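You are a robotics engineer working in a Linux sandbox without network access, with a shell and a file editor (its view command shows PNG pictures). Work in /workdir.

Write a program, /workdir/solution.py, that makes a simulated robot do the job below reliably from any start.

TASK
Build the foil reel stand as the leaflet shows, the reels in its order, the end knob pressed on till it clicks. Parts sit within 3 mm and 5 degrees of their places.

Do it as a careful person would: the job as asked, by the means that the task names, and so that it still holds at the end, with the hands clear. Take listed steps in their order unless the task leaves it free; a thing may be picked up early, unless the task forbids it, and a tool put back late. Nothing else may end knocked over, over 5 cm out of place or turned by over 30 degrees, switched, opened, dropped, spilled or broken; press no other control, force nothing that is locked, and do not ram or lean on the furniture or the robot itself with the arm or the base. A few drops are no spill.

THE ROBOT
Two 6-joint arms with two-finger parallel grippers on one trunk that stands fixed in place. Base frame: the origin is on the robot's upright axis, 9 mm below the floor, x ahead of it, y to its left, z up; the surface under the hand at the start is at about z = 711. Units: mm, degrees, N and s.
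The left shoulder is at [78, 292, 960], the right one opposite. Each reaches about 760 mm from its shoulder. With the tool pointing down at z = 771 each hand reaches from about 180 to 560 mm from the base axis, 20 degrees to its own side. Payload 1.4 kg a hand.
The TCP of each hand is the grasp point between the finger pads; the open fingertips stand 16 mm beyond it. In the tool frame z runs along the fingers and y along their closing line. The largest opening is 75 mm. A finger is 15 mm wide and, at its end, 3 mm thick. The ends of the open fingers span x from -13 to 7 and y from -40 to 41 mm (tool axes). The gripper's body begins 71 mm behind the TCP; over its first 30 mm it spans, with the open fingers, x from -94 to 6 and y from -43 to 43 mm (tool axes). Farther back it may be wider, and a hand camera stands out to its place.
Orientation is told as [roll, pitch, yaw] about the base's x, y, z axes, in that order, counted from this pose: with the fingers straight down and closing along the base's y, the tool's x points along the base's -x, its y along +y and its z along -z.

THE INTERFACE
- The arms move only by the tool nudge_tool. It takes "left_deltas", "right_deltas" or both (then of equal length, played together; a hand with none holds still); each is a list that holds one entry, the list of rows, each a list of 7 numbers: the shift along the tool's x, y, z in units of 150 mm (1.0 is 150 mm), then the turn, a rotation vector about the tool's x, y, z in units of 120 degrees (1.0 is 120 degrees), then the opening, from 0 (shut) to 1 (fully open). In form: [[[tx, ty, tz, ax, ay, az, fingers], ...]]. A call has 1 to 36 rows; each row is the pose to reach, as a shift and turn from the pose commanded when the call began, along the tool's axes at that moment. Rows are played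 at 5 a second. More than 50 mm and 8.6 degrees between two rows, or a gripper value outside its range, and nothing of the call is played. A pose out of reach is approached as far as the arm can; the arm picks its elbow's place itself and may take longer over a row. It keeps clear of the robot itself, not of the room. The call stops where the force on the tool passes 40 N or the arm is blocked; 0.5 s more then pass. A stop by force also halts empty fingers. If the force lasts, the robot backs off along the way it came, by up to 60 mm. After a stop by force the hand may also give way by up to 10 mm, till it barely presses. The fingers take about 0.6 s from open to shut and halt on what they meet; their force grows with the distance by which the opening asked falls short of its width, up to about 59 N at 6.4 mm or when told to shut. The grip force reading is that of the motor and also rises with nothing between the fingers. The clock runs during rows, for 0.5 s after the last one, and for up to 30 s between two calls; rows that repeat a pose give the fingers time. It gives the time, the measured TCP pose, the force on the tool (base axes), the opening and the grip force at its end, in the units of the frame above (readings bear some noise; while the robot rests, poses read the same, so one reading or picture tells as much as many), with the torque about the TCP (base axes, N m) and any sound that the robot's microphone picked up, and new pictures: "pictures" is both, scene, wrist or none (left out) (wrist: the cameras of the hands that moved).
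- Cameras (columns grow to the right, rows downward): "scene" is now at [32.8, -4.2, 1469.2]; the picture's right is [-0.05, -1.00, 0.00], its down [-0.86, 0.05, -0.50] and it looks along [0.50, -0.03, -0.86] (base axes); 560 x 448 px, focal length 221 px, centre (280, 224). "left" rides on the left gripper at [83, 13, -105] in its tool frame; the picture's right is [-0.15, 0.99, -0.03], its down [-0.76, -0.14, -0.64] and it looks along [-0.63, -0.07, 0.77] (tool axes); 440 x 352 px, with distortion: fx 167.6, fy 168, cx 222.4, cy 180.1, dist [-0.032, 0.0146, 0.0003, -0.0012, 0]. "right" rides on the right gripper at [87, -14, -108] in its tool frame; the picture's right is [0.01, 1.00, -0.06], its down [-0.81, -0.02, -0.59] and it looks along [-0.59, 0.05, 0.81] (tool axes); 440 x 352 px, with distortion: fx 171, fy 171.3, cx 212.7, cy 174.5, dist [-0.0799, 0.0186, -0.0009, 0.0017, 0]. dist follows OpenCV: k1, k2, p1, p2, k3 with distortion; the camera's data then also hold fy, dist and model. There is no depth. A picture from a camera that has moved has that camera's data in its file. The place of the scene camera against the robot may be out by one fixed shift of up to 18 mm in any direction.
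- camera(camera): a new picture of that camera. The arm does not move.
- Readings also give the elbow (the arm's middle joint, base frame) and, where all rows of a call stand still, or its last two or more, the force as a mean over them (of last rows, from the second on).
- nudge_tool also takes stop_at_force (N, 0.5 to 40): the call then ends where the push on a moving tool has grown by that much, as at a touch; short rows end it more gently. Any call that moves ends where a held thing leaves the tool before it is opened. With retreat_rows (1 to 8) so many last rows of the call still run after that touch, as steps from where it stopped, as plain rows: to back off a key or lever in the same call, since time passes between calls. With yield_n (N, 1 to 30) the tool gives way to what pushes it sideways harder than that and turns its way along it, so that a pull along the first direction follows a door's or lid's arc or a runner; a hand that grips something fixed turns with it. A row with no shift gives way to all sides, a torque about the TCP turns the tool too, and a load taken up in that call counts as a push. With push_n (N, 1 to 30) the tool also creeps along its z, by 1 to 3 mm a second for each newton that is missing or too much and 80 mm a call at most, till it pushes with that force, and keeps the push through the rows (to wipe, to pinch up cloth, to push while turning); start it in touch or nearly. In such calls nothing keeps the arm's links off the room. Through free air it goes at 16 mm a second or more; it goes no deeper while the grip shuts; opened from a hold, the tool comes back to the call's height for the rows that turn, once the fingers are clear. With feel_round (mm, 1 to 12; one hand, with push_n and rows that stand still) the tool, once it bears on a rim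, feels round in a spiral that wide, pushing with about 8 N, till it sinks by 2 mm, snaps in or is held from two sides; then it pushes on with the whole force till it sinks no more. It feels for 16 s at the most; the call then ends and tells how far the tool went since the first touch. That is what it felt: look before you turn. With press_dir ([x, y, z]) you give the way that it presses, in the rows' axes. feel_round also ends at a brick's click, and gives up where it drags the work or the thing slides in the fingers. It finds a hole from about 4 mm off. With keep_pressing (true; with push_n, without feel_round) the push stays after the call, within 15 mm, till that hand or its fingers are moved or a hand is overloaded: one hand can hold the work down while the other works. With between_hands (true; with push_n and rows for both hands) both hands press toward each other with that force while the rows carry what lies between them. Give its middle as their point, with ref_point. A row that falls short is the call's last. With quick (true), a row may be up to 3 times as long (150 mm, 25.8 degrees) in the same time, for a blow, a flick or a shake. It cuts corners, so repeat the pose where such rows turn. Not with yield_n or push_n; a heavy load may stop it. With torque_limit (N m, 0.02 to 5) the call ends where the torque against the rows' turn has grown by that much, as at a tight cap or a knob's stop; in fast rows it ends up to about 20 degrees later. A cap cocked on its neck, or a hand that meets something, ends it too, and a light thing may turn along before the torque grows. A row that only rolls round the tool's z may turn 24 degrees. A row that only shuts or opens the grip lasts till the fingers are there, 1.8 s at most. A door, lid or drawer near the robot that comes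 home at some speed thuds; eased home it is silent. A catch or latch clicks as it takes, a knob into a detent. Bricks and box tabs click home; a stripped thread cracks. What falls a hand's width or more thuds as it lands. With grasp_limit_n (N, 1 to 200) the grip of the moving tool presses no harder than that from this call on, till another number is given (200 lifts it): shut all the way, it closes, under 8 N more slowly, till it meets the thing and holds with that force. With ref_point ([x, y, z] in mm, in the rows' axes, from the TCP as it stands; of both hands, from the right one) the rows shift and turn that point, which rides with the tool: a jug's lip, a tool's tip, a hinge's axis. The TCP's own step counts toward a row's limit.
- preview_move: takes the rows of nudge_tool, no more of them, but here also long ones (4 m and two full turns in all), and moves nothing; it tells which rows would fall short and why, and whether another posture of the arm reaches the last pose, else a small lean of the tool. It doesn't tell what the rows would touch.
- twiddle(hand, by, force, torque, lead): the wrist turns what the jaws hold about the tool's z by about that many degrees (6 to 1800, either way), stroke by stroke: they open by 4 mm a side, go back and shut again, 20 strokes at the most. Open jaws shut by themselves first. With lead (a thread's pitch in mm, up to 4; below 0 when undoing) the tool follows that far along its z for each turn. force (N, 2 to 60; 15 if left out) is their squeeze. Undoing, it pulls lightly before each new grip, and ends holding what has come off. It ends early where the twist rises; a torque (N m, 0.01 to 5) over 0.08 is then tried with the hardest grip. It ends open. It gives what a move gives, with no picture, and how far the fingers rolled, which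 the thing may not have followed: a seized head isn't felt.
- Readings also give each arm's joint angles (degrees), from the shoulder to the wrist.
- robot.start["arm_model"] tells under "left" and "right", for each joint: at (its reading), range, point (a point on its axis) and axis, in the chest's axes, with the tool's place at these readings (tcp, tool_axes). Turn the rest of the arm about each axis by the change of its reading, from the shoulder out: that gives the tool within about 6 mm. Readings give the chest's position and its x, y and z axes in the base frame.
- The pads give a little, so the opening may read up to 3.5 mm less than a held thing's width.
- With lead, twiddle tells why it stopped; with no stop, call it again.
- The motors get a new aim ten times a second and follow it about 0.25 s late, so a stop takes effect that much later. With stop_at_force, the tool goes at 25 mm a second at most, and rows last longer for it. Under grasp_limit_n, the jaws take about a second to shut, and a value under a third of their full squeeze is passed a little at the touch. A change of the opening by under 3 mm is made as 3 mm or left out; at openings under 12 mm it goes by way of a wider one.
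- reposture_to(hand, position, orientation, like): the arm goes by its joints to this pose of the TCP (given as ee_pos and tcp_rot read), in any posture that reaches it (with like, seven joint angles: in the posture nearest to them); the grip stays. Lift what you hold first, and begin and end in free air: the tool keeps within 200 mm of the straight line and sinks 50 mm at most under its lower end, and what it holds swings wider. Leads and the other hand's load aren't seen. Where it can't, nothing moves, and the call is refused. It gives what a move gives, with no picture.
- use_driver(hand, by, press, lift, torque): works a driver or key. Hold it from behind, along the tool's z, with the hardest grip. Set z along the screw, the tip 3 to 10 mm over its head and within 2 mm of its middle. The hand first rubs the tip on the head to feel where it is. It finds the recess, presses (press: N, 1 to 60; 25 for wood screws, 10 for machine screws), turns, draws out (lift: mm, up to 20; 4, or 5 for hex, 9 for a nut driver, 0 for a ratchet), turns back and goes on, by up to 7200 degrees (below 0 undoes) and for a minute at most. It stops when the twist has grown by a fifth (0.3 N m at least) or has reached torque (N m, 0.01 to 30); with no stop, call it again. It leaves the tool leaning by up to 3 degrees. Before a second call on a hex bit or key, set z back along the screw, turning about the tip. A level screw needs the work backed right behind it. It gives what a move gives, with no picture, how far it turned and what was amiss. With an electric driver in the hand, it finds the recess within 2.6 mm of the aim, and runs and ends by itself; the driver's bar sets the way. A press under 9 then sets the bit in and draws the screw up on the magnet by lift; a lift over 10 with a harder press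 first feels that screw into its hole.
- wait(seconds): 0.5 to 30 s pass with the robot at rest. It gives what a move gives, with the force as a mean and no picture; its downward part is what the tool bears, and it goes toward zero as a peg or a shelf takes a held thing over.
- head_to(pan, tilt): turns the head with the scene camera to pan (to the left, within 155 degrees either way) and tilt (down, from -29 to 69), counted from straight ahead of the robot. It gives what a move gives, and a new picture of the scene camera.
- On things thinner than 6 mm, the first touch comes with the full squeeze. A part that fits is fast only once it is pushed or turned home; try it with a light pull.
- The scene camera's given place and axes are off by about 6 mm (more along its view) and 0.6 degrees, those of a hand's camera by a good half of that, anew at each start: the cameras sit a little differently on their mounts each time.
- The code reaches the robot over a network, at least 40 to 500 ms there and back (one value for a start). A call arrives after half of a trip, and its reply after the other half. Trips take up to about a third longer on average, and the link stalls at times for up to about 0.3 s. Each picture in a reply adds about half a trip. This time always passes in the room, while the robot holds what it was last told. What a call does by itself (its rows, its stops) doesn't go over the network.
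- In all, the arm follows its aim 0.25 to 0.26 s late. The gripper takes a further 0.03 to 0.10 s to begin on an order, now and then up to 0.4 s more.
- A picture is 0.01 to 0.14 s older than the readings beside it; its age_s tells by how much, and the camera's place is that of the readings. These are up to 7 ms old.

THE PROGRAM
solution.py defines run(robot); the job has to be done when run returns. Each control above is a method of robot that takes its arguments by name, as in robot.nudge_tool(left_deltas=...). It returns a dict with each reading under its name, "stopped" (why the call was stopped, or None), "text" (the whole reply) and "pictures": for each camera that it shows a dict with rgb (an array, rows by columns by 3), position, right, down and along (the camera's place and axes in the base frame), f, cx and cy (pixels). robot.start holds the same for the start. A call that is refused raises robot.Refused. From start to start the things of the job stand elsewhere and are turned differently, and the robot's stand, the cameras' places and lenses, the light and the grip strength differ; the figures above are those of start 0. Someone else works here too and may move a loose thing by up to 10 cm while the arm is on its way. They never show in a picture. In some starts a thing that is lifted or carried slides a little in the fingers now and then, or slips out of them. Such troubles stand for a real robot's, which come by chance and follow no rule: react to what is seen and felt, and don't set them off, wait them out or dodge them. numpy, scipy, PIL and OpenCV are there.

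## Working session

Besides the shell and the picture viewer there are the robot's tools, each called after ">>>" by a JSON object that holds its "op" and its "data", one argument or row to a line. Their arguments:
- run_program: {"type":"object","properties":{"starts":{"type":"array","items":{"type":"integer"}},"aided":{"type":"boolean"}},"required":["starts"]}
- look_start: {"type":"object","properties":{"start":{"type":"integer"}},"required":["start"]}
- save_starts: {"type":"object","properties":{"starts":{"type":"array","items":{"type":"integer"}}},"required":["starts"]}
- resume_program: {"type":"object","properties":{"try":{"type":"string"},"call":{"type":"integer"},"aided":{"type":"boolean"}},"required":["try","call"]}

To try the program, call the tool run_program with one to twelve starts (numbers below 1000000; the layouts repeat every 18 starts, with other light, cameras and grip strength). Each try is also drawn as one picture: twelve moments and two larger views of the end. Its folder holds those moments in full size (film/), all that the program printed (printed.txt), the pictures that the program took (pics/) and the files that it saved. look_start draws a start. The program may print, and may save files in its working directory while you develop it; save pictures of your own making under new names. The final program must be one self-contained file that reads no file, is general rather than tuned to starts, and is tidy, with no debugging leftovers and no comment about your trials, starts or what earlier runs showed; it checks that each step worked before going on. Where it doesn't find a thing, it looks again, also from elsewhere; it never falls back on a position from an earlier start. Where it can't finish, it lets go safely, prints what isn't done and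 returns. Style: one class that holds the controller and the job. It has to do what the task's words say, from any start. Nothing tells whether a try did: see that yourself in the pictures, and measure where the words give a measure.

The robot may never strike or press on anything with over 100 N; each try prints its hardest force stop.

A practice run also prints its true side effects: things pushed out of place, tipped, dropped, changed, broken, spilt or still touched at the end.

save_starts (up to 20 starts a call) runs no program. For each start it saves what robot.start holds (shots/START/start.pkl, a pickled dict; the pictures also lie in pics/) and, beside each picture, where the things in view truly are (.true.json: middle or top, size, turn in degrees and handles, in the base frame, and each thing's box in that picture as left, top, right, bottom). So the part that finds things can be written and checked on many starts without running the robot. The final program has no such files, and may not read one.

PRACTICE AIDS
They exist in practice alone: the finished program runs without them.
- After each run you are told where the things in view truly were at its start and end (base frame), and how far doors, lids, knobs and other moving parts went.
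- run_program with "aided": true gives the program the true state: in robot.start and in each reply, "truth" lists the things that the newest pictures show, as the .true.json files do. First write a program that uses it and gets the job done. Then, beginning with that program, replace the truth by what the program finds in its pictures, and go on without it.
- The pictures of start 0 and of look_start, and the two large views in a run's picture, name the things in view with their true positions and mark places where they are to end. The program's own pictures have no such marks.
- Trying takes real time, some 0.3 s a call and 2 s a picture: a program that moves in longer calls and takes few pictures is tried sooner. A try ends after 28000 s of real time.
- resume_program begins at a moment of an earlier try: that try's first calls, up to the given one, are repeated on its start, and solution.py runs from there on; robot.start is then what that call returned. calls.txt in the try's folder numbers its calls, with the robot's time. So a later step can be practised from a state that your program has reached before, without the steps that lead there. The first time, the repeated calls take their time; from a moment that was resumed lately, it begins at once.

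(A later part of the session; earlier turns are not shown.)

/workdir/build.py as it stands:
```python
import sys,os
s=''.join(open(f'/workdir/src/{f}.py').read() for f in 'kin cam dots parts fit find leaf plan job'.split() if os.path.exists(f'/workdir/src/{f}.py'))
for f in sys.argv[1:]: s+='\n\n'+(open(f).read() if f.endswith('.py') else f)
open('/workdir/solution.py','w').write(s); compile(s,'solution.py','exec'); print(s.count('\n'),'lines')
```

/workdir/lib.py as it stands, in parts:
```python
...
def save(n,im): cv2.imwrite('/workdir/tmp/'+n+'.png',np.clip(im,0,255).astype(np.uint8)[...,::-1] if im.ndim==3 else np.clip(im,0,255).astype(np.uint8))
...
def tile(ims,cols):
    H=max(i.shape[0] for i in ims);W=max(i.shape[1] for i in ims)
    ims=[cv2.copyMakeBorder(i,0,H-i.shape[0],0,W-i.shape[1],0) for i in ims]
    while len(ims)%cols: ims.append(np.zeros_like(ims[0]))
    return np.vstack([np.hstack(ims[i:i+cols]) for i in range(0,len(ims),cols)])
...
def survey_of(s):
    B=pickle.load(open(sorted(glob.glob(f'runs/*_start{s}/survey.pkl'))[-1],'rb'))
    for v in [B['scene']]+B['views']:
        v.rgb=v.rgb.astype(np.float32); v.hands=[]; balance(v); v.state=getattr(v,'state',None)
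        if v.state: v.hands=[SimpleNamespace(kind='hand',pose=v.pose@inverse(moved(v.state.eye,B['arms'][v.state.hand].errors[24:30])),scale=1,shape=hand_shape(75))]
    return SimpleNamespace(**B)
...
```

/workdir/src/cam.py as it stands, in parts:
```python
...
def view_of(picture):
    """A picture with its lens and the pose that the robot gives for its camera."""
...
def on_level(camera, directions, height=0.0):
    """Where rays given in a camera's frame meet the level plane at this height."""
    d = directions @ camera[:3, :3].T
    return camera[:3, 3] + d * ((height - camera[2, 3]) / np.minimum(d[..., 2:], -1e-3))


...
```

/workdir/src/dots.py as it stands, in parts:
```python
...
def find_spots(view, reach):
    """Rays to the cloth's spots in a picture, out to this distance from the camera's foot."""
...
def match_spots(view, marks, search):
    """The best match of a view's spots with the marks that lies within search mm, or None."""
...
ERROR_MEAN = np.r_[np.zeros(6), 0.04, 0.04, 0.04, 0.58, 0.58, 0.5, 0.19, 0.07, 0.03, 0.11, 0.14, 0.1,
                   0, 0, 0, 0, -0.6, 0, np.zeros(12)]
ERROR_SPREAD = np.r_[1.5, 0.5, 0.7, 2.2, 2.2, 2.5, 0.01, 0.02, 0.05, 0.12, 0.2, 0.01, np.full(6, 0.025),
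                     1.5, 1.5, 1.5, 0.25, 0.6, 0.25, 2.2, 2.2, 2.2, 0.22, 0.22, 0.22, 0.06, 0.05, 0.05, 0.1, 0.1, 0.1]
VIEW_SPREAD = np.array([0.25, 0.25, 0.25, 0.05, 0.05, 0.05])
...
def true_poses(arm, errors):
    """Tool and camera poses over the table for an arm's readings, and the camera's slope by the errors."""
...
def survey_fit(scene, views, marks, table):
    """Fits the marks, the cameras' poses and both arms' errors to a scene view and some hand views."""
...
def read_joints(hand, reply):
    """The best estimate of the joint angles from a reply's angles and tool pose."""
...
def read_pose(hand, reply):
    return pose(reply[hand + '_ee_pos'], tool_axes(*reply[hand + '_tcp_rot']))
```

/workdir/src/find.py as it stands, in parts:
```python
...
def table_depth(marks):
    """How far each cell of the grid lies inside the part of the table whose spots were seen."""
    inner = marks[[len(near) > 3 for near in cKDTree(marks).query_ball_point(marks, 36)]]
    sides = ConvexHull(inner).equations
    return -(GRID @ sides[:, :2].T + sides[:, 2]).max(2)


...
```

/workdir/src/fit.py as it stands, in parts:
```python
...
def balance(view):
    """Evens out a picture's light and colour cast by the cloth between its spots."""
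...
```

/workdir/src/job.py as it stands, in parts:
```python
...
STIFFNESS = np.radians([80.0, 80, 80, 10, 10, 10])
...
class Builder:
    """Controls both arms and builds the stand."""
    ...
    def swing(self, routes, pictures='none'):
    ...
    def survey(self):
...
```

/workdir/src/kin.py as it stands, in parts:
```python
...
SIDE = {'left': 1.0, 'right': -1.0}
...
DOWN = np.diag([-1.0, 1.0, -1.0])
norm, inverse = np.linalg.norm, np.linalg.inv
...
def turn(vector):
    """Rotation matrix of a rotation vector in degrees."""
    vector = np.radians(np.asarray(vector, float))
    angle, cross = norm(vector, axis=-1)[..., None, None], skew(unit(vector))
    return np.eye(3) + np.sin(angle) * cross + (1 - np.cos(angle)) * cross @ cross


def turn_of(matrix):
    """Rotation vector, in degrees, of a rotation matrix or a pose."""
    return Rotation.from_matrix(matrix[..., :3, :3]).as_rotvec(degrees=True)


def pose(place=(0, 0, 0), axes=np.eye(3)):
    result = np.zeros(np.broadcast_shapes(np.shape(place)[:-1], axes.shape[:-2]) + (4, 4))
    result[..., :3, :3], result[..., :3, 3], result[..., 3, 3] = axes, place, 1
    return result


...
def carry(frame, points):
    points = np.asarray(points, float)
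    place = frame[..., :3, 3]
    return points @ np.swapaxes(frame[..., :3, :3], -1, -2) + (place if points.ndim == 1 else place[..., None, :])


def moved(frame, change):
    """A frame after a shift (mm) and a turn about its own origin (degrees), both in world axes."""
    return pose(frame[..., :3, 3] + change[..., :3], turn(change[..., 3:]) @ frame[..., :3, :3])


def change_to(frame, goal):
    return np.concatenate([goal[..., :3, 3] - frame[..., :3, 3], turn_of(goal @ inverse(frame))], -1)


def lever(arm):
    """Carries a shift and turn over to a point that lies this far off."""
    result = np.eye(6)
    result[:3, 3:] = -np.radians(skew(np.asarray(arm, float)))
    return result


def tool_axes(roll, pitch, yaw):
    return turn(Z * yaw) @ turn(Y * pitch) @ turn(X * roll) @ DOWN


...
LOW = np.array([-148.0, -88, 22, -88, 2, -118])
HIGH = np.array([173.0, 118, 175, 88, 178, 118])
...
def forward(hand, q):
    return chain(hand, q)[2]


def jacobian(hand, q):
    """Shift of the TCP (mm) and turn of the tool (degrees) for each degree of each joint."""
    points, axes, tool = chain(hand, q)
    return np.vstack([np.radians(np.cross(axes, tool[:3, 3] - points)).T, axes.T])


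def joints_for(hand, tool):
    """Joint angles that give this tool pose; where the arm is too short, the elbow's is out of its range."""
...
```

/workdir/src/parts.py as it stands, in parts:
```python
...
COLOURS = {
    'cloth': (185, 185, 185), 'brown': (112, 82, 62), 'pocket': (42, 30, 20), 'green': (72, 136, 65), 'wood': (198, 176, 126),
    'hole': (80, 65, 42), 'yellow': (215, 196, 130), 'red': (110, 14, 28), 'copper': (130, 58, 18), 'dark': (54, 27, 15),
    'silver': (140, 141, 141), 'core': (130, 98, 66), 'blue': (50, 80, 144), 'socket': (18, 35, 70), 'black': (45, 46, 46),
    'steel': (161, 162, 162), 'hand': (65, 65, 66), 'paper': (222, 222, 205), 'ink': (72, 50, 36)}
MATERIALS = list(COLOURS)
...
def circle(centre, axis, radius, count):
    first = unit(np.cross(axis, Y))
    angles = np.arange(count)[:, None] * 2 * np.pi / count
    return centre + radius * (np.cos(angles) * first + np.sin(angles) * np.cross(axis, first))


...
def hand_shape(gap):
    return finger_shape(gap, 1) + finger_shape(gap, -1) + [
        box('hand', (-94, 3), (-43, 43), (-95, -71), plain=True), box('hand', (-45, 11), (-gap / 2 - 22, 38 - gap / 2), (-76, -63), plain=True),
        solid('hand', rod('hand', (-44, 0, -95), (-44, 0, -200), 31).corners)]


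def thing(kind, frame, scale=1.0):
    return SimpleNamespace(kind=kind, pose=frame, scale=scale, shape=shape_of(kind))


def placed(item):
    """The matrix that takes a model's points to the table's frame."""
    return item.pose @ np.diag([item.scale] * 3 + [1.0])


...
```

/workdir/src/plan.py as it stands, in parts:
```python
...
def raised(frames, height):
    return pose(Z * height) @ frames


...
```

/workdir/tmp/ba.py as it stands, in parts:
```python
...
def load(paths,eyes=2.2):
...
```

```bash
cd /workdir && cat src/plan.py src/job.py tmp/d1.py tmp/det.py tmp/sit.py
```

```text
# Planning. Hands, arms and what they carry count as balls: x, y, z and radius.
# For each kind of part: the width that is gripped, the opening to come and go with, the grip's force, its weight (N),
# and how far it is drawn straight out of its seat.
HANDLING = {'base': (2 * RAIL_OUT, 62, 200, 2.8, 10), 'cheek': (2 * CHEEK_A, 36, 200, 0.5, 28), 'spindle': (2 * HEAD_R, 44, 200, 1.6, 20),
            'knob': (2 * KNOB_R, 44, 200, 0.1, 15), 'bar': (2 * BAR_B, 42, 200, 0.5, 25), **dict.fromkeys(REELS, (2 * REEL_R, 74, 15, 0.6, 25))}
HANDLING = {kind: SimpleNamespace(**dict(zip(('width', 'opening', 'force', 'weight', 'lift'), row))) for kind, row in HANDLING.items()}
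AXIS_Z = BASE_TOP + HOLE_Z
TROUGH_Z = RAIL_TOP + np.sqrt(REEL_R ** 2 - RAIL_IN ** 2)
REEL_PITCH = 32.0
HEAD_X = POCKET_X + CHEEK_A


def hand_balls(gap):
    balls = [(-44, 0, z, 33) for z in (-115, -140, -165)] + [(88, 0, -112, 28), (45, 0, -125, 20), (10, 0, -130, 20)]
    balls += list(product((-82, -63, -44, -25, -6), (-31, -10, 10, 31), [-83], [13])) + list(product(range(-84, 8, 15), range(-30, 31, 15), [-71], [8]))
    for z in (14.5, 9, 3, -4, -12, -21, -31, -42, -58):
        near, far, radius = (np.interp(-z, (-16, 13, 40, 55), column) for column in ((5, 8, 10, 12), (-3, -26, -49, -92), (1.6, 3.2, 7.5, 11.5)))
        along = np.linspace(far + radius, near - radius, int((near - far) / max(4, 1.6 * radius)))
        balls += list(product(along, (-gap / 2 - radius, gap / 2 + radius), [z], [radius]))
    return np.array(balls, float)


def part_balls(item):
    """Small balls that cover a part's outline, in its own frame."""
    points = np.vstack([edge_points(thing(item.kind, pose(), item.scale), eye, 9)[0] for eye in (1000 * Y, 1000 * Z)])
    points = points[np.unique(np.round(points / 4), axis=0, return_index=True)[1]]
    return np.c_[points, np.zeros(len(points))]


def carry_balls(frames, balls):
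    centres = carry(frames, balls[:, :3])
    return np.concatenate([centres, np.broadcast_to(balls[:, 3:], centres.shape[:-1] + (1,))], -1)


def arm_balls(arm, q):
    """The balls of an arm, its hand and what that holds, at a stack of joint readings."""
    points, _, tools = chain(arm.hand, q + bend(arm, q, arm.errors))
    shares = np.linspace(0, 1, 6)[:, None]
    links = np.concatenate([points[:, k, None] * (1 - shares) + points[:, k + 1, None] * shares for k in (1, 2, 3)], 1)[:, 2:]
    foot = mount(arm.hand, arm.errors)
    balls = [np.dstack([carry(foot, links), np.full(links.shape[:2], 42)]), carry_balls(foot @ tools, hand_balls(arm.gap))]
    if arm.held:
        balls.append(carry_balls(foot @ tools @ arm.grip, part_balls(arm.held)))
    return np.concatenate(balls, 1)


def clearance(balls, items, table=True):
    """For each set of balls, its distance to the table and these things, up to 40 mm."""
    flat = balls.reshape(-1, 4)
    least = np.minimum(flat[:, 2] - flat[:, 3], 40) if table else np.full(len(flat), 40.0)
    for item in items:
        local = carry(inverse(placed(item)), flat[:, :3])
        corners = np.vstack([body.corners for body in item.shape])
        near = np.nonzero(np.maximum(corners.min(0) - local, local - corners.max(0)).max(1) * item.scale - flat[:, 3] < least)[0]
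        for body in item.shape:
            if not body.painted:
                apart = (local[near] @ body.planes[:, :3].T + body.planes[:, 3]).max(1) * item.scale - flat[near, 3]
                least[near] = np.minimum(least[near], apart)
    return least.reshape(balls.shape[:-1]).min(-1)


def balls_apart(balls, others):
    """For each set of balls, its distance to one other set."""
    distance, nearest = cKDTree(others[:, :3]).query(balls[..., :3], k=4)
    return (distance - others[nearest, 3] - balls[..., 3:]).min((-1, -2))


def readings_for(arm, tools):
    """The joint readings at which the tool truly has these poses over the table."""
    true = joints_for(arm.hand, inverse(mount(arm.hand, arm.errors)) @ tools)
    return true - bend(arm, true - bend(arm, true, arm.errors), arm.errors)


def strain(arm, tools):
    """A cost that grows as the joints near their limits."""
    q = joints_for(arm.hand, inverse(mount(arm.hand, arm.errors)) @ tools) - arm.errors[:6]
    margin = np.minimum(q - LOW, HIGH - q) - 5
    return np.where(margin.min(-1) > 0, 2 * np.exp(-np.abs(margin) / 10).sum(-1), np.inf)


def crowding(room, least=1.0):
    """A cost that grows as the clearance shrinks."""
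    return np.where(room > least, 2 * np.exp(-np.abs(room - least) / 2.5), np.inf)


def raised(frames, height):
    return pose(Z * height) @ frames


def level(frame):
    """A round part's frame, rolled about its own axis until its z points up."""
    return frame @ turned(X, np.degrees(np.arctan2(-frame[2, 1], frame[2, 2])))


def likenesses(kind):
    """The turns that leave a part looking the same, with a cost for each."""
    rolls = (0, -12, 12, -24, 24) if kind in (*REELS, 'knob', 'spindle') else [0]
    pairs = np.array(list(product(rolls, [0] if kind in ('base', 'knob', 'spindle') else [0, 180])))
    return turned(X, pairs[:, 0]) @ turned(Z, pairs[:, 1]), (pairs[:, 0] / 30) ** 2


def grasps(item):
    """Tool poses, in a part's frame, by which it can be held, with a cost for each."""
    rows = [((0, 0, 5), 0, pitch, abs(pitch + 10) / 100) for pitch in (10, 0, -10, -20, -30, -40)]
    if item.kind == 'base':
        rows = [((x, 0, BASE_TOP + 19.5), yaw, pitch, abs(pitch + 15) / 100 + abs(x) / 15)
                for x in (0, -20, 20, -40, 40) for yaw in (0, 180) for pitch in (0, -15, -30)]
    if item.kind == 'bar':
        rows = [((x, 0, 10.5), 0, pitch, abs(pitch + 15) / 100 + abs(x) / 30) for x in (0, -25, 25, -50, 50) for pitch in (10, 0, -15, -30, -42)]
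    if item.kind == 'cheek':
        rows = [((0, 0, 60), 90, pitch, abs(pitch + 10) / 100) for pitch in (15, 0, -10, -20, -30, -42)]
    if item.kind == 'spindle':
        rows = [((17, 0, 4), 180, pitch, abs(pitch + 45) / 50) for pitch in (-35, -45, -52)]
    if item.kind == 'knob':
        rows = [((-8, 0, 7.5), 0, pitch, abs(pitch + 45) / 50) for pitch in (-35, -45, -52)]
    return (np.array([pose(np.multiply(at, item.scale), tool_axes(0, pitch, yaw)) for at, yaw, pitch, _ in rows]),
            np.array([row[3] for row in rows]))


def seats(order, scale):
    """For each step, the kind of part and its poses in the stand's frame: seated, and on its way in."""
    steps = [('base', 0, 0, 40 * Z)] + [('cheek', s * POCKET_X, BASE_TOP, 40 * Z) for s in (1, -1)]
    steps += [(order[k], (k - 1.5) * REEL_PITCH, TROUGH_Z, 60 * Z) for k in (3, 0, 2, 1)]
    steps += [('spindle', HEAD_X, AXIS_Z, (SHAFT + 15) * X), ('knob', -HEAD_X - KNOB_HALF - 1, AXIS_Z, -35 * X),
              ('bar', 0, BASE_TOP + CHEEK_TOP + BAR_C, 35 * Z)]
    return [(kind, pose(scale * (np.array([x, 0, z]) + np.outer([0, 0.5, 1], way)))) for kind, x, z, way in steps]


def hold_costs(arm, item, frames, obstacles, tools):
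    """For each of a part's likenesses and each tool pose in its frame, the cost of holding it at all these frames."""
    turns, costs = likenesses(item.kind)
    tools = frames[:, None, None] @ turns[:, None] @ tools
    costs = costs[:, None] + (strain(arm, tools).max(0) if arm else np.zeros(tools.shape[1:3]))
    within = np.isfinite(costs)
    if within.any():
        balls = carry_balls(tools[:, within], hand_balls(HANDLING[item.kind].opening))
        costs[within] += crowding(clearance(balls, obstacles).min(0))
        costs[within] += crowding(clearance(balls, [o for o in obstacles if o.kind in ('trunk', 'leaflet')], False).min(0), 12)
    return costs


def pick_costs(arm, item, obstacles):
    """For each likeness and each grasp, the cost of taking a part from where it lies."""
    tools, costs = grasps(item)
    return costs + hold_costs(arm, item, np.array([item.pose, raised(item.pose, 40)]), [o for o in obstacles if o is not item], tools)


def choose_site(arms, things, steps, depth):
    """The base's pose at which all these steps are easiest, or None."""
    base = things['base']
    places = np.array(list(product(range(240, 660, 20), range(-320, 321, 20), [0], range(-135, -44, 15))))
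    sites = np.concatenate([base.pose[None], pose(places[:, :3]) @ turned(Z, places[:, 3])])
    outline = carry_balls(sites, part_balls(base))
    room = clearance(outline, [item for item in things.values() if item is not base], False)
    inside = sample(depth, (outline[..., 1::-1] - GRID[0, 0, ::-1]) / CELL).min(1)
    totals = np.r_[0, 1 + crowding(np.minimum(room, inside)[1:] / 3, 4)]
    sites, totals = sites[np.isfinite(totals)], totals[np.isfinite(totals)]
    built, waiting, choices = [], list(things.values()), []
    for kind, frames in steps:
        item = next(item for item in waiting if item.kind == kind)
        waiting = [other for other in waiting if other is not item]
        tools = frames[::2, None, None] @ likenesses(kind)[0][:, None] @ grasps(item)[0]
        own, options = hold_costs(None, item, frames, built, grasps(item)[0]), []
        for arm in arms:
            picks = pick_costs(arm, item, waiting)
            options += [(own[k, g] + picks[:, g].min() + strain(arm, sites[:, None] @ tools[:, k, g]).max(1), tools[:, k, g],
                         item.pose @ likenesses(kind)[0][picks[:, g].argmin()] @ grasps(item)[0][g])
                        for k, g in np.argwhere(np.isfinite(own + picks.min(0)))]
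        costs = np.array([option[0] for option in options] or [np.full(len(sites), np.inf)])
        totals = totals + np.where((np.arange(len(sites)) == 0) & (kind == 'base'), 0, costs.min(0))
        TRACE.append((kind, costs.min(0)))
        choices.append((kind, options, costs, list(built), waiting))
        built.append(thing(kind, frames[0], base.scale))
    for index in np.argsort(totals)[:np.isfinite(totals).sum()]:
        for kind, options, costs, built, waiting in choices[int(index == 0):]:
            _, tools, pick = options[costs[:, index].argmin()]
            balls = hand_balls(HANDLING[kind].opening)
            if min(clearance(carry_balls(sites[index] @ tools, balls), waiting, False).min(),
                   clearance(carry_balls(inverse(sites[index]) @ pick, balls), built, False)) < 14:
                break
        else:
            TRACE.append((index, totals[index], totals.min()))
            return sites[index]
    return None

TRACE=[]


TABLE = 711.0
STIFFNESS = np.radians([80.0, 80, 80, 10, 10, 10])
LAG = np.array([[0.42, 1.2, 0.9, 1.05, 1.1, 0.85], [-0.42, -1.3, -1.2, -1.15, -1.1, -0.85]])
PARK = (250, 450, 1000, 0, -10, 20)
SURVEY = ((340, 330, 920, 0, 5, 25), (470, 290, 900, 20, 10, -100), (390, 220, 890, -20, -10, -60),
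          (340, 150, 930, -15, -15, 15), (450, 70, 910, 0, -30, -15), (350, 50, 890, 10, 5, -115))


def posture(hand, values):
    """Joint angles for a place and orientation that are given for the left hand."""
    x, y, z, roll, pitch, yaw = np.array(values) * SIDE[hand] ** np.array([0, 1, 0, 1, 0, 1])
    return joints_for(hand, pose((x, y, z), tool_axes(roll, pitch, yaw)))


def spread_out(corners, count):
    """So many points, evenly spaced along a path through joint space; the first is its start."""
    corners = np.asarray(corners)
    length = np.r_[0, np.cumsum(norm(np.diff(corners, axis=0), axis=1) + 1e-6)]
    return np.stack([np.interp(np.linspace(0, length[-1], count), length, column) for column in corners.T], 1)


class Builder:
    """Controls both arms and builds the stand."""

    def __init__(self, robot):
        self.robot, self.things, self.marks, self.clicks = robot, {}, None, 0
        self.arms = {}
        for hand in SIDE:
            q = read_joints(hand, robot.start)
            self.arms[hand] = SimpleNamespace(
                hand=hand, q=q, aim=q, load=np.zeros(6), slack=np.zeros(6), lag=LAG.copy(), opening=75.0, gap=75.0, held=None,
                eye=inverse(read_pose(hand, robot.start)) @ view_of(robot.start['pictures'][hand]).given,
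                errors=ERROR_MEAN - TABLE * (np.arange(36) == 20), seen_at=q)

    def read(self, reply, paths={}):
        self.reply = reply
        for hand, arm in self.arms.items():
            q = read_joints(hand, reply)
            for step in np.diff([arm.q, *paths.get(hand, ()), q], axis=0):
                arm.slack = np.clip(arm.slack + step / ERROR_MEAN[12:18], -1, 1)
            arm.q, arm.gap = q, reply[hand + '_finger_gap']

    def play(self, aims, paths={}, pictures='none', **options):
        for hand, rows in aims.items():
            arm = self.arms[hand]
            steps = inverse(forward(hand, arm.aim)) @ forward(hand, np.asarray(rows))
            options[hand + '_deltas'] = [np.c_[steps[:, :3, 3] / 150, turn_of(steps) / 120, np.full(len(rows), arm.opening / 75)].tolist()]
        self.read(self.robot.nudge_tool(pictures=pictures, **options), paths)
        for hand, rows in aims.items():
            self.arms[hand].aim = rows[-1]

    def swing(self, routes, pictures='none'):
        count = 2
        while True:
            paths = {hand: spread_out([self.arms[hand].aim, *route], count) for hand, route in routes.items()}
            steps = np.vstack([change_to(forward(hand, path[:-1]), forward(hand, path[1:])) for hand, path in paths.items()])
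            if norm(steps[:, :3], axis=1).max() < 40 and norm(steps[:, 3:], axis=1).max() < 8:
                break
            count += 1
        self.play({hand: np.vstack([path[1:], path[-1], path[-1]]) for hand, path in paths.items()}, pictures=pictures)

    def survey(self):
        self.swing({hand: [posture(hand, PARK)] for hand in SIDE})
        self.read(self.robot.head_to(pan=0, tilt=60))
        scene = view_of(self.reply['pictures']['scene'])
        scene.pose[2, 3] -= TABLE
        scene.spots = find_spots(scene, 900)
        marks = on_level(scene.pose, scene.spots)[:, :2]
        scene.match = SimpleNamespace(spots=np.arange(len(marks)), marks=np.arange(len(marks)))
        views = []
        for stops in zip(SURVEY, SURVEY[::-1]):
            self.swing({hand: [posture(hand, stop)] for hand, stop in zip(SIDE, stops)}, 'wrist')
            for hand, arm in self.arms.items():
                view = view_of(self.reply['pictures'][hand])
                view.state, view.pose = SimpleNamespace(**vars(arm)), true_poses(arm, arm.errors)[1]
                for search in (70, 8):
                    view.spots = find_spots(view, 380)
                    view.match = match_spots(view, marks, search)
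                    if view.match is None or view.match.share < 0.6:
                        print('no match', hand, stops, view.match and (view.match.share, view.match.score))
                        break
                    view.pose = view.match.pose
                else:
                    views.append(view)
        self.marks, found = survey_fit(scene, views, marks, TABLE)
        for hand, arm in self.arms.items():
            arm.errors, arm.doubt = found[hand]
        self.scene, self.views = scene, views
import pickle
def run(robot):
    b=Builder(robot); b.survey(); b.robot=None; b.reply=None
    for v in [b.scene]+b.views: v.rgb=v.rgb.astype(np.uint8)
    print(len(b.marks),len(b.views),[round(norm(change_to(true_poses(v.state,b.arms[v.state.hand].errors)[1],v.pose)[:3]),1) for v in b.views])
    pickle.dump(vars(b),open('survey.pkl','wb'))
    import os; print(os.getcwd(),os.path.exists('/workdir/tmp/ba.pkl'))
from lib import *
G,_=pickle.load(open('tmp/gt.pkl','rb'))
for s in map(int,sys.argv[1:]):
    B=survey_of(s); V=[B.scene]+B.views; ok=table_depth(B.marks)>-25; t0=time.time(); out=[]; T={}; TRACE.clear()
    for kind in ('leaflet','base','cheek rack','bar','reel rack','knob','spindle rack'):
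        T.update(find_group(V,kind,list(T.values()),ok|(kind=='leaflet'),T['base'].scale if 'base' in T else .98))
    for n in ('base','bar','knob','spindle',*REELS):
        if n not in T: out.append(n+' MISSING'); continue
        d=change_to(T[n].pose,G[s][n][1]); a=d[5] if n in('base','knob','spindle') else (d[5]+90)%180-90
        if norm(d[:2])>3 or abs(a)>3: out.append('%s %.0f,%.0f'%(n[:2],norm(d[:2]),a))
    o,m=read_order(V,T['leaflet'],[t for n,t in T.items() if n!='leaflet'])
    print(s,*out,''.join(x[0] for x in o),'%.1f'%m,*['%s%d:%d/%d'%(k[0],100*sc,100*sh,b) for k,sc,y,sh,b in TRACE if k[0]=='s'],[b for k,sc,y,sh,b in TRACE if k=='knob']); TRACE.clear()
    pickle.dump(T,open(f'tmp/T{s}.pkl','wb'))
from lib import *
ims=[]
for s in map(int,sys.argv[2:]):
    B=survey_of(s); T=pickle.load(open(f'tmp/T{s}.pkl','rb')); T['trunk']=thing('trunk',pose(B.arms['left'].errors[18:21])); t0=time.time(); TRACE.clear()
    site=choose_site(B.arms.values(),T,seats(['red','silver','copper','dark'],T['base'].scale),table_depth(B.marks))
    if site is None: print(s,'NONE',[(k,round(c.min(),1)) for k,c in TRACE]); continue
    i=TRACE[-1][0]; print(s,site[:2,3].round(),round(turn_of(site)[2]),'%d %.1f %.1f'%TRACE[-1],*['%s %.1f'%(k[:3],c[i]) for k,c in TRACE[:-1]],'%ds'%(time.time()-t0))
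```

View /workdir/start0/pics/000_scene.png

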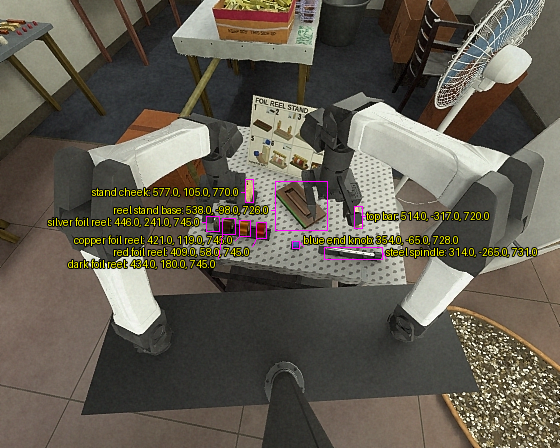

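```bash
cd /workdir && ls runs | head -50; ls tmp | head -150; cat shots/0/pics/000_scene.true.json | head -c 3500
```

```text
002_start0
003_start17
004_start17
005_start0
005_start1
005_start12
005_start17
005_start3
005_start5
006_start17
007_start0
007_start1
007_start2
007_start3
007_start4
007_start5
007_start6
007_start7
007_start8
008_start10
008_start11
008_start12
008_start13
008_start14
008_start15
008_start16
008_start17
008_start9
T0.pkl
T1.pkl
T10.pkl
T11.pkl
T12.pkl
T13.pkl
T14.pkl
T15.pkl
T16.pkl
T17.pkl
T2.pkl
T3.pkl
T4.pkl
T5.pkl
T6.pkl
T7.pkl
T8.pkl
T9.pkl
a.png
b.png
ba.pkl
ba.py
d1.py
det.py
dims.py
exp.py
gt.pkl
gt.py
k.py
m0.png
m1.png
o1
o2
sit.py
t.py
{"time_s": 0.0, "things": [{"name": "reel stand base", "centre": [538.0, -98.0, 726.0], "size": [207.0, 109.0, 30.0], "yaw": -148.0, "tilt": 0, "foot_top_z": [711.0, 740.0], "box": [275, 181, 327, 230]}, {"name": "stand cheek", "centre": [590.0, 173.0, 770.0], "size": [16.0, 55.0, 111.0], "yaw": -101.0, "tilt": 0, "foot_top_z": [715.0, 825.0]}, {"name": "stand cheek", "centre": [577.0, 105.0, 770.0], "size": [16.0, 55.0, 111.0], "yaw": -101.0, "tilt": 0, "foot_top_z": [715.0, 825.0], "box": [245, 179, 253, 202]}, {"name": "copper foil reel", "centre": [421.0, 119.0, 745.0], "size": [55.0, 55.0, 30.0], "yaw": -68.0, "tilt": 90, "foot_top_z": [717.0, 772.0], "box": [239, 220, 250, 236]}, {"name": "silver foil reel", "centre": [446.0, 241.0, 745.0], "size": [55.0, 55.0, 30.0], "yaw": 78.0, "tilt": 90, "foot_top_z": [717.0, 772.0], "box": [206, 216, 219, 231]}, {"name": "red foil reel", "centre": [409.0, 58.0, 745.0], "size": [55.0, 55.0, 30.0], "yaw": -70.0, "tilt": 90, "foot_top_z": [717.0, 772.0], "box": [256, 222, 266, 238]}, {"name": "dark foil reel", "centre": [434.0, 180.0, 745.0], "size": [55.0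, 55.0, 30.0], "yaw": -70.0, "tilt": 90, "foot_top_z": [717.0, 772.0], "box": [222, 218, 235, 234]}, {"name": "steel spindle", "centre": [314.0, -265.0, 731.0], "size": [26.0, 26.0, 201.0], "yaw": 171.0, "tilt": 90, "foot_top_z": [719.0, 744.0], "box": [324, 247, 382, 259]}, {"name": "top bar", "centre": [514.0, -317.0, 720.0], "size": [182.0, 26.0, 18.0], "yaw": -2.0, "tilt": 0, "foot_top_z": [711.0, 729.0], "box": [354, 206, 362, 228]}, {"name": "blue end knob", "centre": [354.0, -65.0, 728.0], "size": [26.0, 26.0, 22.0], "yaw": 79.0, "tilt": 90, "foot_top_z": [715.0, 741.0], "box": [292, 241, 299, 248]}]}
```

```bash
cd /workdir && cat > tmp/lay.py <<'E'
from lib import *
ims=[]
for s in range(18):
    T=pickle.load(open(f'tmp/T{s}.pkl','rb')); B=pickle.load(open(sorted(glob.glob(f'runs/*_start{s}/survey.pkl'))[-1],'rb'))
    im=np.full((260,340,3),255,np.uint8); f=lambda p:np.c_[(560-p[:,1])/3.4,(900-p[:,0])/3.4].astype(np.int32)
    for p in f(B['marks']): 
        if 0<=p[0]<340 and 0<=p[1]<260: im[p[1],p[0]]=120
    for n,t in T.items():
        for b in t.shape:
            P=carry(placed(t),b.corners); cv2.fillConvexPoly(im,cv2.convexHull(f(P)),COLOURS[MATERIALS[b.material]])
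    for y in(300,-300): cv2.circle(im,tuple(map(int,f(np.array([[60,y]]))[0])),4,(255,0,0),-1)
    cv2.putText(im,str(s),(5,20),0,.7,(0,0,0),2); cv2.rectangle(im,(0,0),(339,259),(0,0,0)); ims.append(im)
save('a',tile(ims,5))
E
./py tmp/lay.py
```

```text
(no output)
```

View /workdir/tmp/a.png

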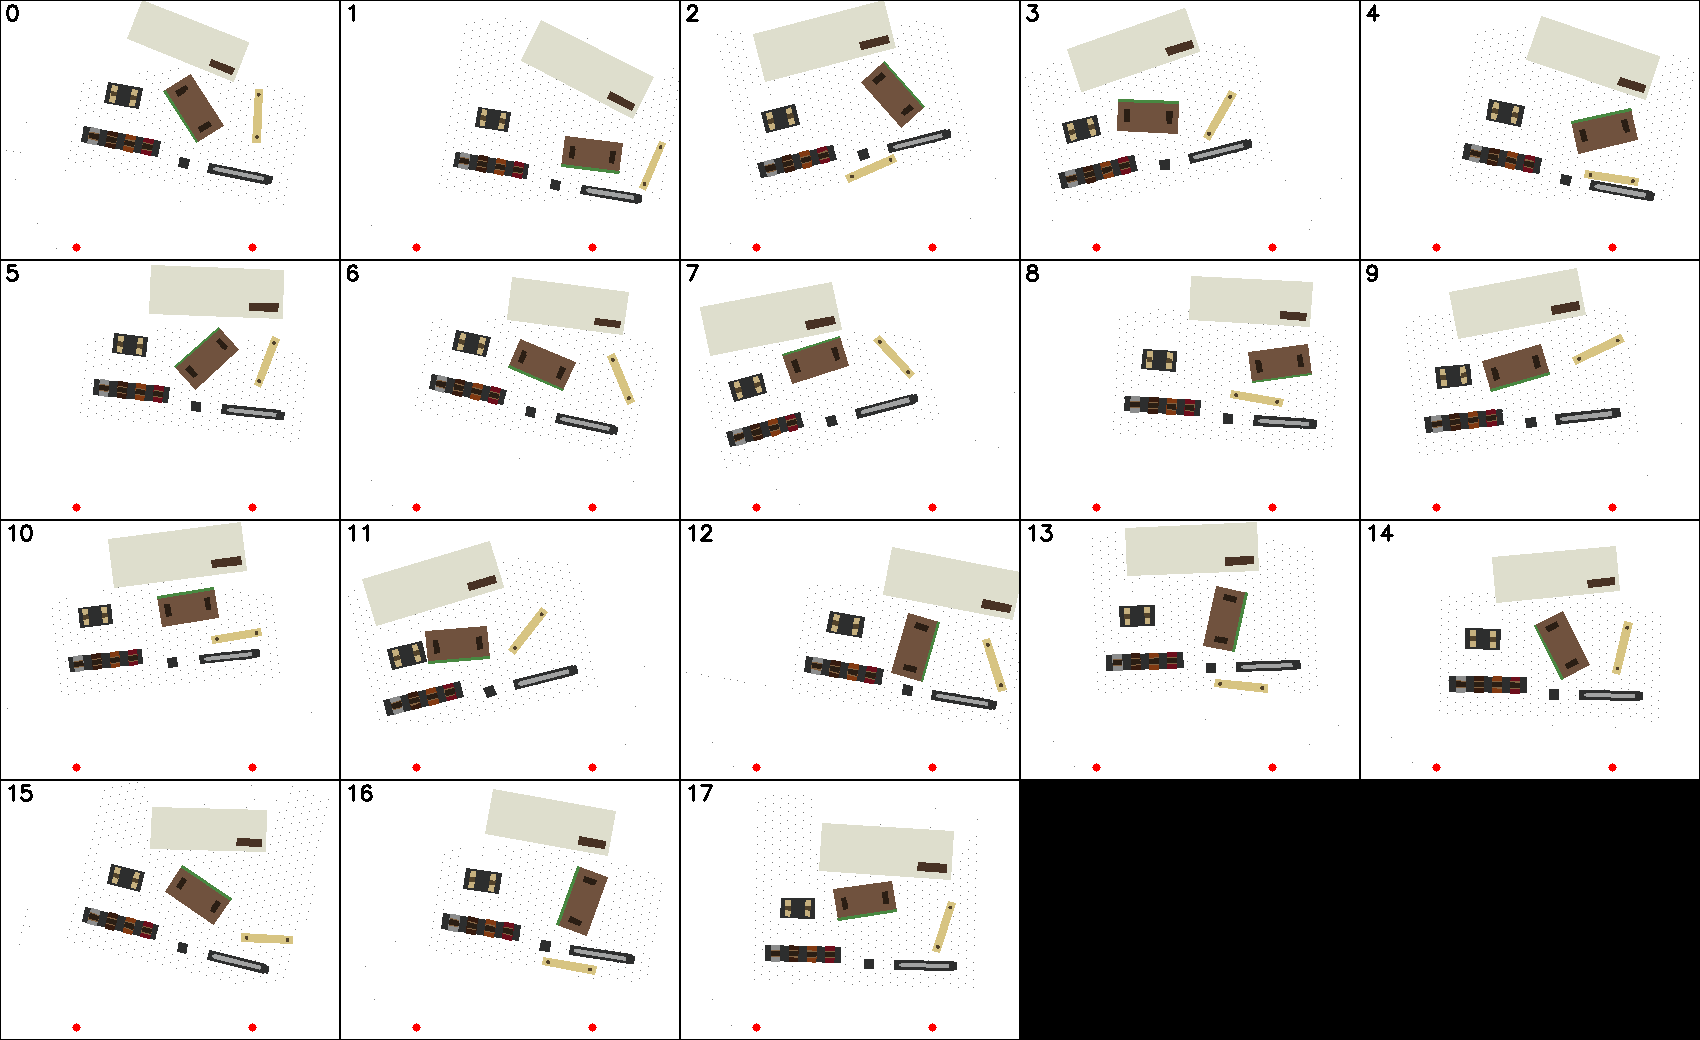

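```bash
cd /workdir && cat > tmp/e1.py <<'E'
def run(robot):
    np.set_printoptions(precision=0,suppress=True)
    b=Builder(robot)
    for sx,syaw in ((430,-90),(340,-90),(520,-90),(430,-60)):
      site=pose((sx,0,711+60),turn(Z*syaw))
      for pitch in (-45,):
        T={'left':site@pose((-104,0,64),tool_axes(0,pitch,0)),'right':site@pose((99,0,62),tool_axes(0,pitch,180))}
        Q={h:joints_for(h,T[h]) for h in T}; print(sx,syaw,pitch,Q)
        if any((q<LOW).any() or (q>HIGH).any() for q in Q.values()): continue
        b.swing({h:[Q[h]] for h in T}); print(b.reply['text'][:100].split('\n')[0])
        o={}
        for h,s in (('left',1),('right',-1)):
            d=jacobian(h,Q[h])[:3].T@(s*site[:3,0])*180/np.pi/1000/STIFFNESS
            rows=Q[h]+np.arange(1,37)[:,None]*d
            st=inverse(T[h])@forward(h,rows); print(h,forward(h,rows[29])[:3,3],rows[29])
            o[h+'_deltas']=[np.c_[st[:,:3,3]/150,turn_of(st)/120,np.full(36,.33)].tolist()]
        print(robot.preview_move(**o)['text'][:500])
E
python3 build.py tmp/e1.py
```

```text
1101 lines
```

>>> {"op": "run_program", "data": {
  "starts": [10]
}}

```text
start 10: the program ran to its end; ended at 10 s after 8 calls; force stops 0; side effects: none; picture: runs/009_start10/film.png
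truly, at the start (base frame, mm): reel stand base middle [610.0, -89.0, 716.0], turned 98.0 degrees; stand cheek middle [584.0, 259.0, 758.0], turned -85.0 degrees; stand cheek middle [589.0, 195.0, 758.0], turned -85.0 degrees; copper foil reel middle [437.0, 163.0, 734.0], turned 165.0 degrees; silver foil reel middle [426.0, 287.0, 734.0], turned 164.0 degrees; red foil reel middle [442.0, 101.0, 734.0], turned 79.0 degrees; dark foil reel middle [431.0, 225.0, 734.0], turned 165.0 degrees; steel spindle middle [441.0, -235.0, 721.0], turned 4.0 degrees; top bar middle [508.0, -253.0, 710.0], turned 98.0 degrees; blue end knob middle [423.0, -33.0, 718.0], turned -85.0 degrees
truly, at the end (base frame, mm): reel stand base middle [610.0, -89.0, 716.0], turned 98.0 degrees; stand cheek middle [584.0, 259.0, 758.0], turned -85.0 degrees; stand cheek middle [589.0, 195.0, 758.0], turned -85.0 degrees; copper foil reel middle [437.0, 163.0, 734.0], turned 165.0 degrees; silver foil reel middle [426.0, 287.0, 734.0], turned 164.0 degrees; red foil reel middle [442.0, 101.0, 734.0], turned 79.0 degrees; dark foil reel middle [431.0, 225.0, 734.0], turned 165.0 degrees; steel spindle middle [441.0, -235.0, 721.0], turned 4.0 degrees; top bar middle [508.0, -253.0, 710.0], turned 98.0 degrees; blue end knob middle [423.0, -33.0, 718.0], turned -85.0 degrees; leaflet middle [813.0, -54.0, 845.0], turned -84.0 degrees
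430 -90 -45 {'left': array([ 16.,  30., 106.,  28.,  47., -67.]), 'right': array([ 17.,  30., 106.,  27.,  48., -66.])}
time: 3.8
left [406.  -7. 904.] [ 24.  29. 104.  18.  24. -67.]
right [406.  12. 903.] [ 25.  30. 104.  16.  24. -66.]
every row is in reach
340 -90 -45 {'left': array([ 21.,  14., 130.,  16.,  49., -61.]), 'right': array([ 22.,  14., 130.,  15.,  49., -60.])}
time: 5.5
left [334.  10. 910.] [ 27.  13. 127.   2.  26. -61.]
right [334.  -4. 910.] [ 28.  13. 127.   1.  27. -60.]
every row is in reach
520 -90 -45 {'left': array([ 13.,  48.,  74.,  45.,  47., -71.]), 'right': array([ 14.,  49.,  74.,  44.,  47., -71.])}
time: 7.8
left [479. -30. 901.] [ 23.  48.  73.  36.  22. -71.]
right [479.  36. 899.] [ 24.  48.  72.  35.  23. -71.]
left hand would fall short: row 36 (row 36: the arm would meet the other arm; short by 5.0 mm and 1.0 degrees; another posture of the arm reaches the last pose)
430 -60 -45 {'left': array([ 26.,  13., 135.,  -8.,  67., -25.]), 'right': array([  17.,   61.,   51.,   81.,   47., -108.])}
time: 9.9
left [441.  -8. 989.] [ 30.  11. 129. -37.  56. -25.]
right [392.  23. 877.] [  27.   61.   53.   90.   22. -108.]
right hand would fall short: row 34 (row 34: the arm would meet the other arm; short by 4.0 mm and 1.0 degrees; no clear posture reaches the last pose from here; it does with the tool turned by [1.0, -5.0, -14.0] degrees about the base axes)
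```

```bash
cd /workdir && cat > src/job.py <<'E'


# The joints are springs with friction: a joint trails its aim by LAG when it moves up or down.
TABLE = 711.0
STIFFNESS = np.radians([80.0, 80, 80, 10, 10, 10])
LAG = np.array([[0.42, 1.2, 0.9, 1.05, 1.1, 0.85], [-0.42, -1.3, -1.2, -1.15, -1.1, -0.85]])
PULSE_GAIN = 0.45
SUBSETS = np.array(list(product((0, 1), repeat=6)))
PARK = (250, 450, 1000, 0, -10, 20)
SURVEY = ((340, 330, 920, 0, 5, 25), (470, 290, 900, 20, 10, -100), (390, 220, 890, -20, -10, -60),
          (340, 150, 930, -15, -15, 15), (450, 70, 910, 0, -30, -15), (350, 50, 890, 10, 5, -115))


def posture(hand, values):
    """Joint angles for a place and orientation that are given for the left hand."""
    x, y, z, roll, pitch, yaw = np.array(values) * SIDE[hand] ** np.array([0, 1, 0, 1, 0, 1])
    return joints_for(hand, pose((x, y, z), tool_axes(roll, pitch, yaw)))


def between(rows, marks, wanted):
    return np.stack([np.interp(wanted, marks, column) for column in np.transpose(rows)], 1)


def spread_out(corners, spacing=3.0):
    """Points along a path through joint space, from its start on, at most so many degrees apart."""
    length = np.r_[0, np.cumsum(norm(np.diff(corners, axis=0), axis=1) + 1e-6)]
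    return between(corners, length, np.linspace(0, length[-1], int(length[-1] / spacing) + 2))


def strides(hand, path):
    """The length of each step of a path, as a share of the longest row."""
    steps = change_to(forward(hand, path[:-1]), forward(hand, path[1:]))
    return np.maximum(norm(steps[:, :3], axis=1) / 48, norm(steps[:, 3:], axis=1) / 8.3) + 1e-6


def headings(path):
    """For each step of a path, whether each joint is on its way up (1), down (-1) or at rest (0)."""
    steps = np.diff(path, axis=0)
    result = np.zeros(steps.shape)
    for joint, column in enumerate(steps.T):
        run = np.cumsum(np.r_[0, np.diff(np.sign(column)) != 0])
        total = np.bincount(run, column)[run]
        result[:, joint] = np.sign(total) * (np.abs(total) > 0.25)
    return result


def lag_of(arm, heading):
    return arm.lag.mean(0) + heading * np.ptp(arm.lag, axis=0) / 2 - arm.load / STIFFNESS


class Trouble(Exception):
    """A step that did not go as planned."""


class Builder:
    """Controls both arms and builds the stand."""

    def __init__(self, robot):
        self.robot, self.things, self.marks, self.clicks = robot, {}, None, 0
        self.arms = {}
        for hand in SIDE:
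            q = read_joints(hand, robot.start)
            self.arms[hand] = SimpleNamespace(
                hand=hand, q=q, aim=q, sure=False, load=np.zeros(6), slack=np.zeros(6), lag=LAG.copy(), kick=np.tile(0.85 * np.ptp(LAG, axis=0), (2, 1)),
                opening=75.0, gap=75.0, held=None, eye=inverse(read_pose(hand, robot.start)) @ view_of(robot.start['pictures'][hand]).given,
                errors=ERROR_MEAN - TABLE * (np.arange(36) == 20), seen_at=q)

    # Moving
    def read(self, reply):
        self.reply = reply
        self.clicks += 'click' in reply['text']
        for hand, arm in self.arms.items():
            q = read_joints(hand, reply)
            arm.slack = np.clip(arm.slack + (q - arm.q) / ERROR_MEAN[12:18], -1, 1)
            arm.q, arm.gap = q, reply[hand + '_finger_gap']

    def play(self, aims, **options):
        """Plays rows of joint aims, by hand; tells whether they ran to their end."""
        aims = {hand: np.vstack([self.arms[hand].aim, np.clip(rows, LOW, HIGH)]) for hand, rows in aims.items()}
        marks = np.r_[0, np.cumsum(np.ceil(np.max([strides(hand, rows) for hand, rows in aims.items()], 0)))]
        for first in np.arange(0, marks[-1], 36):
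            chunk = {hand: between(rows, marks, np.arange(first, min(first + 36, marks[-1]) + 1)) for hand, rows in aims.items()}
            for hand, rows in chunk.items():
                steps = inverse(forward(hand, rows[0])) @ forward(hand, rows[1:])
                fingers = np.full(len(steps), self.arms[hand].opening / 75)
                options[hand + '_deltas'] = [np.c_[steps[:, :3, 3] / 150, turn_of(steps) / 120, fingers].tolist()]
            self.read(self.robot.nudge_tool(**options))
            for hand, rows in chunk.items():
                self.arms[hand].aim = rows[-1]
            if self.reply['stopped'] or 'as far as the arm can' in self.reply['text']:
                for arm in self.arms.values():
                    arm.aim, arm.sure = arm.q, False
                return False
        return True

    def glide(self, routes, pace=0.85, free=True):
        """Follows routes of joint readings, by hand, aiming ahead by the joints' lag; free moves teach that lag."""
        paths = {hand: spread_out([self.arms[hand].q, *route], 1.0) for hand, route in routes.items()}
        marks = {hand: np.r_[0, np.cumsum(strides(hand, path))] for hand, path in paths.items()}
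        speeds = np.r_[0.6, np.ones(int(max(length[-1] for length in marks.values()) / pace)), 0.6, 0.25]
        paths = {hand: between(path, marks[hand] / marks[hand][-1], np.r_[0, np.cumsum(speeds)] / speeds.sum()) for hand, path in paths.items()}
        if not self.play({hand: path[1:] + lag_of(self.arms[hand], headings(path)) for hand, path in paths.items()}):
            return False
        for hand, path in paths.items():
            arm = self.arms[hand]
            taught = (headings(path)[-1] == [[1], [-1]]) & (np.abs(path[-1] - path[-4]) > 1) & free
            arm.lag = np.clip(arm.lag + 0.3 * taught * (arm.aim - arm.q + arm.load / STIFFNESS - arm.lag), LAG - 0.7, LAG + 0.7)
        return True

    def settle(self, arm, goal, point=(0, 0, 0), tolerance=(1, 1, 1, 1, 1, 1), axes=None, tries=8):
        """Jogs single joints until the tool is at its goal, as measured at a point of the tool and along these axes."""
        for attempt in range(tries + 1):
            tool = tool_of(arm)
            weight = np.kron(np.eye(2), np.eye(3) if axes is None else axes[:3, :3].T) @ lever(tool[:3, :3] @ point) / np.c_[tolerance].T
            error, slope = weight @ change_to(tool, goal), weight @ jacobian(arm.hand, arm.q)
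            if norm(error) < 1.2 or attempt == tries:
                return norm(error)
            slopes, size = slope * SUBSETS[:, None], (slope ** 2).sum(0)
            steps = np.linalg.solve(slopes.transpose(0, 2, 1) @ slopes + np.diag(0.01 * size), (error @ slopes)[..., None])[..., 0]
            steps = np.sign(steps) * np.maximum(np.abs(steps), 0.08) * SUBSETS
            step = steps[(((error - steps @ slope.T) ** 2).sum(1) + (SUBSETS * 0.04 ** 2 + 0.01 * steps ** 2) @ size)[1:].argmin() + 1]
            before, ways = arm.q, np.sign(step) == [[1], [-1]]
            pulse = ((arm.kick * ways).sum(0) + np.minimum(np.abs(step), 1.2) / PULSE_GAIN) * np.sign(step)
            if not self.play({arm.hand: before + lag_of(arm, 0) + [0 * step, pulse, step]}):
                return np.inf
            short = np.minimum(np.abs(step), 1.2) - (arm.q - before) * np.sign(step)
            arm.kick = np.clip(arm.kick + ways * np.clip(short / PULSE_GAIN * 0.6 / (1 + 2 * np.abs(step)), -0.2, 0.2), 0.8 * np.abs(LAG), 2.6 * np.abs(LAG))

    def reposture(self, arm, q):
        """Goes to a posture by an absolute order, after which the arm's aim is known for sure."""
        tool = forward(arm.hand, q)
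        angles = Rotation.from_matrix(tool[:3, :3] @ DOWN).as_euler('xyz', degrees=True)
        self.read(self.robot.reposture_to(hand=arm.hand, position=tool[:3, 3].tolist(), orientation=angles.tolist(), like=np.insert(q, 2, 0).tolist()))
        arm.aim, arm.sure = q, True

    # Seeing
    def hand_view(self, arm):
        """A new picture of a hand's camera, laid on the cloth's spots where they match."""
        view = view_of(self.robot.camera(camera=arm.hand)['pictures'][arm.hand])
        view.state, view.pose = SimpleNamespace(**vars(arm)), true_poses(arm, arm.errors)[1]
        for search in (9,) if self.things else (70, 8):
            view.spots = find_spots(view, 380)
            view.match = match_spots(view, self.marks, search)
            if view.match is None or view.match.share < 0.6:
                view.match = None
                break
            view.pose = view.match.pose
        return view

    def look(self, arm):
        """Takes a hand's picture and learns from it how the arm truly stands."""
        view = self.hand_view(arm)
        kept = np.r_[np.ones(30), np.full(6, 0.8 * np.exp(-norm(arm.q - arm.seen_at) / 30))]
        arm.errors, arm.seen_at = arm.errors * kept, arm.q
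        arm.doubt = arm.doubt * np.outer(kept, kept) + np.diag((1 - kept ** 2) * ERROR_SPREAD ** 2)
        if view.match:
            _, camera, slope = true_poses(arm, arm.errors)
            surprise = change_to(camera, view.pose)
            spread = slope @ arm.doubt @ slope.T + 2 * inverse(view.match.firmness) + np.diag(VIEW_SPREAD ** 2)
            gain = arm.doubt @ slope.T @ inverse(spread * max(1, surprise @ np.linalg.solve(spread, surprise) / 25))
            arm.errors, arm.doubt = arm.errors + gain @ surprise, arm.doubt - gain @ slope @ arm.doubt
            view.surprise = surprise
        tool, view.pose, _ = true_poses(arm, arm.errors)
        view.hands = [hand_of(other) for other in self.arms.values()]
        balance(view)
        return view

    def survey(self):
        """Looks over the table with all cameras, maps the cloth's spots and measures both arms' errors."""
        self.glide({hand: [posture(hand, PARK)] for hand in SIDE}, free=False)
        for hand, arm in self.arms.items():
            self.reposture(arm, posture(hand, PARK))
        scene = view_of(self.robot.head_to(pan=0, tilt=60)['pictures']['scene'])
        scene.pose[2, 3] -= TABLE
        scene.spots = find_spots(scene, 900)
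        self.marks = on_level(scene.pose, scene.spots)[:, :2]
        scene.match = SimpleNamespace(spots=np.arange(len(self.marks)), marks=np.arange(len(self.marks)))
        views = []
        for stops in zip(SURVEY, SURVEY[::-1]):
            self.glide({hand: [posture(hand, stop)] for hand, stop in zip(SIDE, stops)})
            views += [view for view in map(self.hand_view, self.arms.values()) if view.match]
        self.marks, found = survey_fit(scene, views, self.marks, TABLE)
        for hand, arm in self.arms.items():
            arm.errors, arm.doubt = found[hand]
        for view in views:
            view.state.errors = self.arms[view.state.hand].errors
            view.hands = [hand_of(view.state)]
        for view in [scene] + views:
            balance(view)
        self.scene, self.depth = scene, table_depth(self.marks)
        self.things['trunk'] = thing('trunk', pose(found['left'][0][18:21]))
        return [scene] + views
E
python3 - <<'E'
import re
p='/workdir/src/plan.py'; s=open(p).read()
s=s.replace('''def readings_for(arm, tools):''','''def tool_of(arm):
    return true_poses(arm, arm.errors)[0]


def hand_of(arm):
    return SimpleNamespace(kind='hand', pose=tool_of(arm), scale=1.0, shape=hand_shape(arm.gap))


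def readings_for(arm, tools):''')
open(p,'w').write(s)
E
cat > tmp/e2.py <<'E'
import pickle
def run(robot):
    np.set_printoptions(precision=2,suppress=True,linewidth=170)
    b=Builder(robot); b.survey(); rng=np.random.default_rng(0); log=[]; plog=[]
    op=b.play
    def play(aims,**o):
        q={h:a.q for h,a in b.arms.items()}; r=op(aims,**o); plog.append((q,aims,{h:a.q for h,a in b.arms.items()})); return r
    b.play=play
    arm=b.arms['left']; g=pose((400,60,130),tool_axes(0,-10,-10))
    b.glide({'right':[posture('right',PARK)],'left':[readings_for(arm,g)]}); print(arm.lag,b.arms['right'].lag)
    for k in range(16):
        goal=moved(g,np.r_[rng.normal(0,2,3),0,0,0]); n=len(plog)
        if k%4==0: b.glide({'left':[readings_for(arm,raised(goal,40))]}); b.glide({'left':[readings_for(arm,goal)]},.2); print('glide',change_to(tool_of(arm),goal)); e=0
        else: e=b.settle(arm,goal,(0,0,70),(.3,.3,.6,.6,.6,.6),tries=15)
        v=b.hand_view(arm); log.append((arm.q,arm.aim,arm.slack,v.pose,v.match.firmness))
        print(k,len(plog)-n,round(e,1),change_to(true_poses(arm,arm.errors)[1],v.pose))
    print(arm.kick); pickle.dump((log,plog,arm),open('log.pkl','wb'))
E
python3 build.py tmp/e2.py
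```

```text
1211 lines
```

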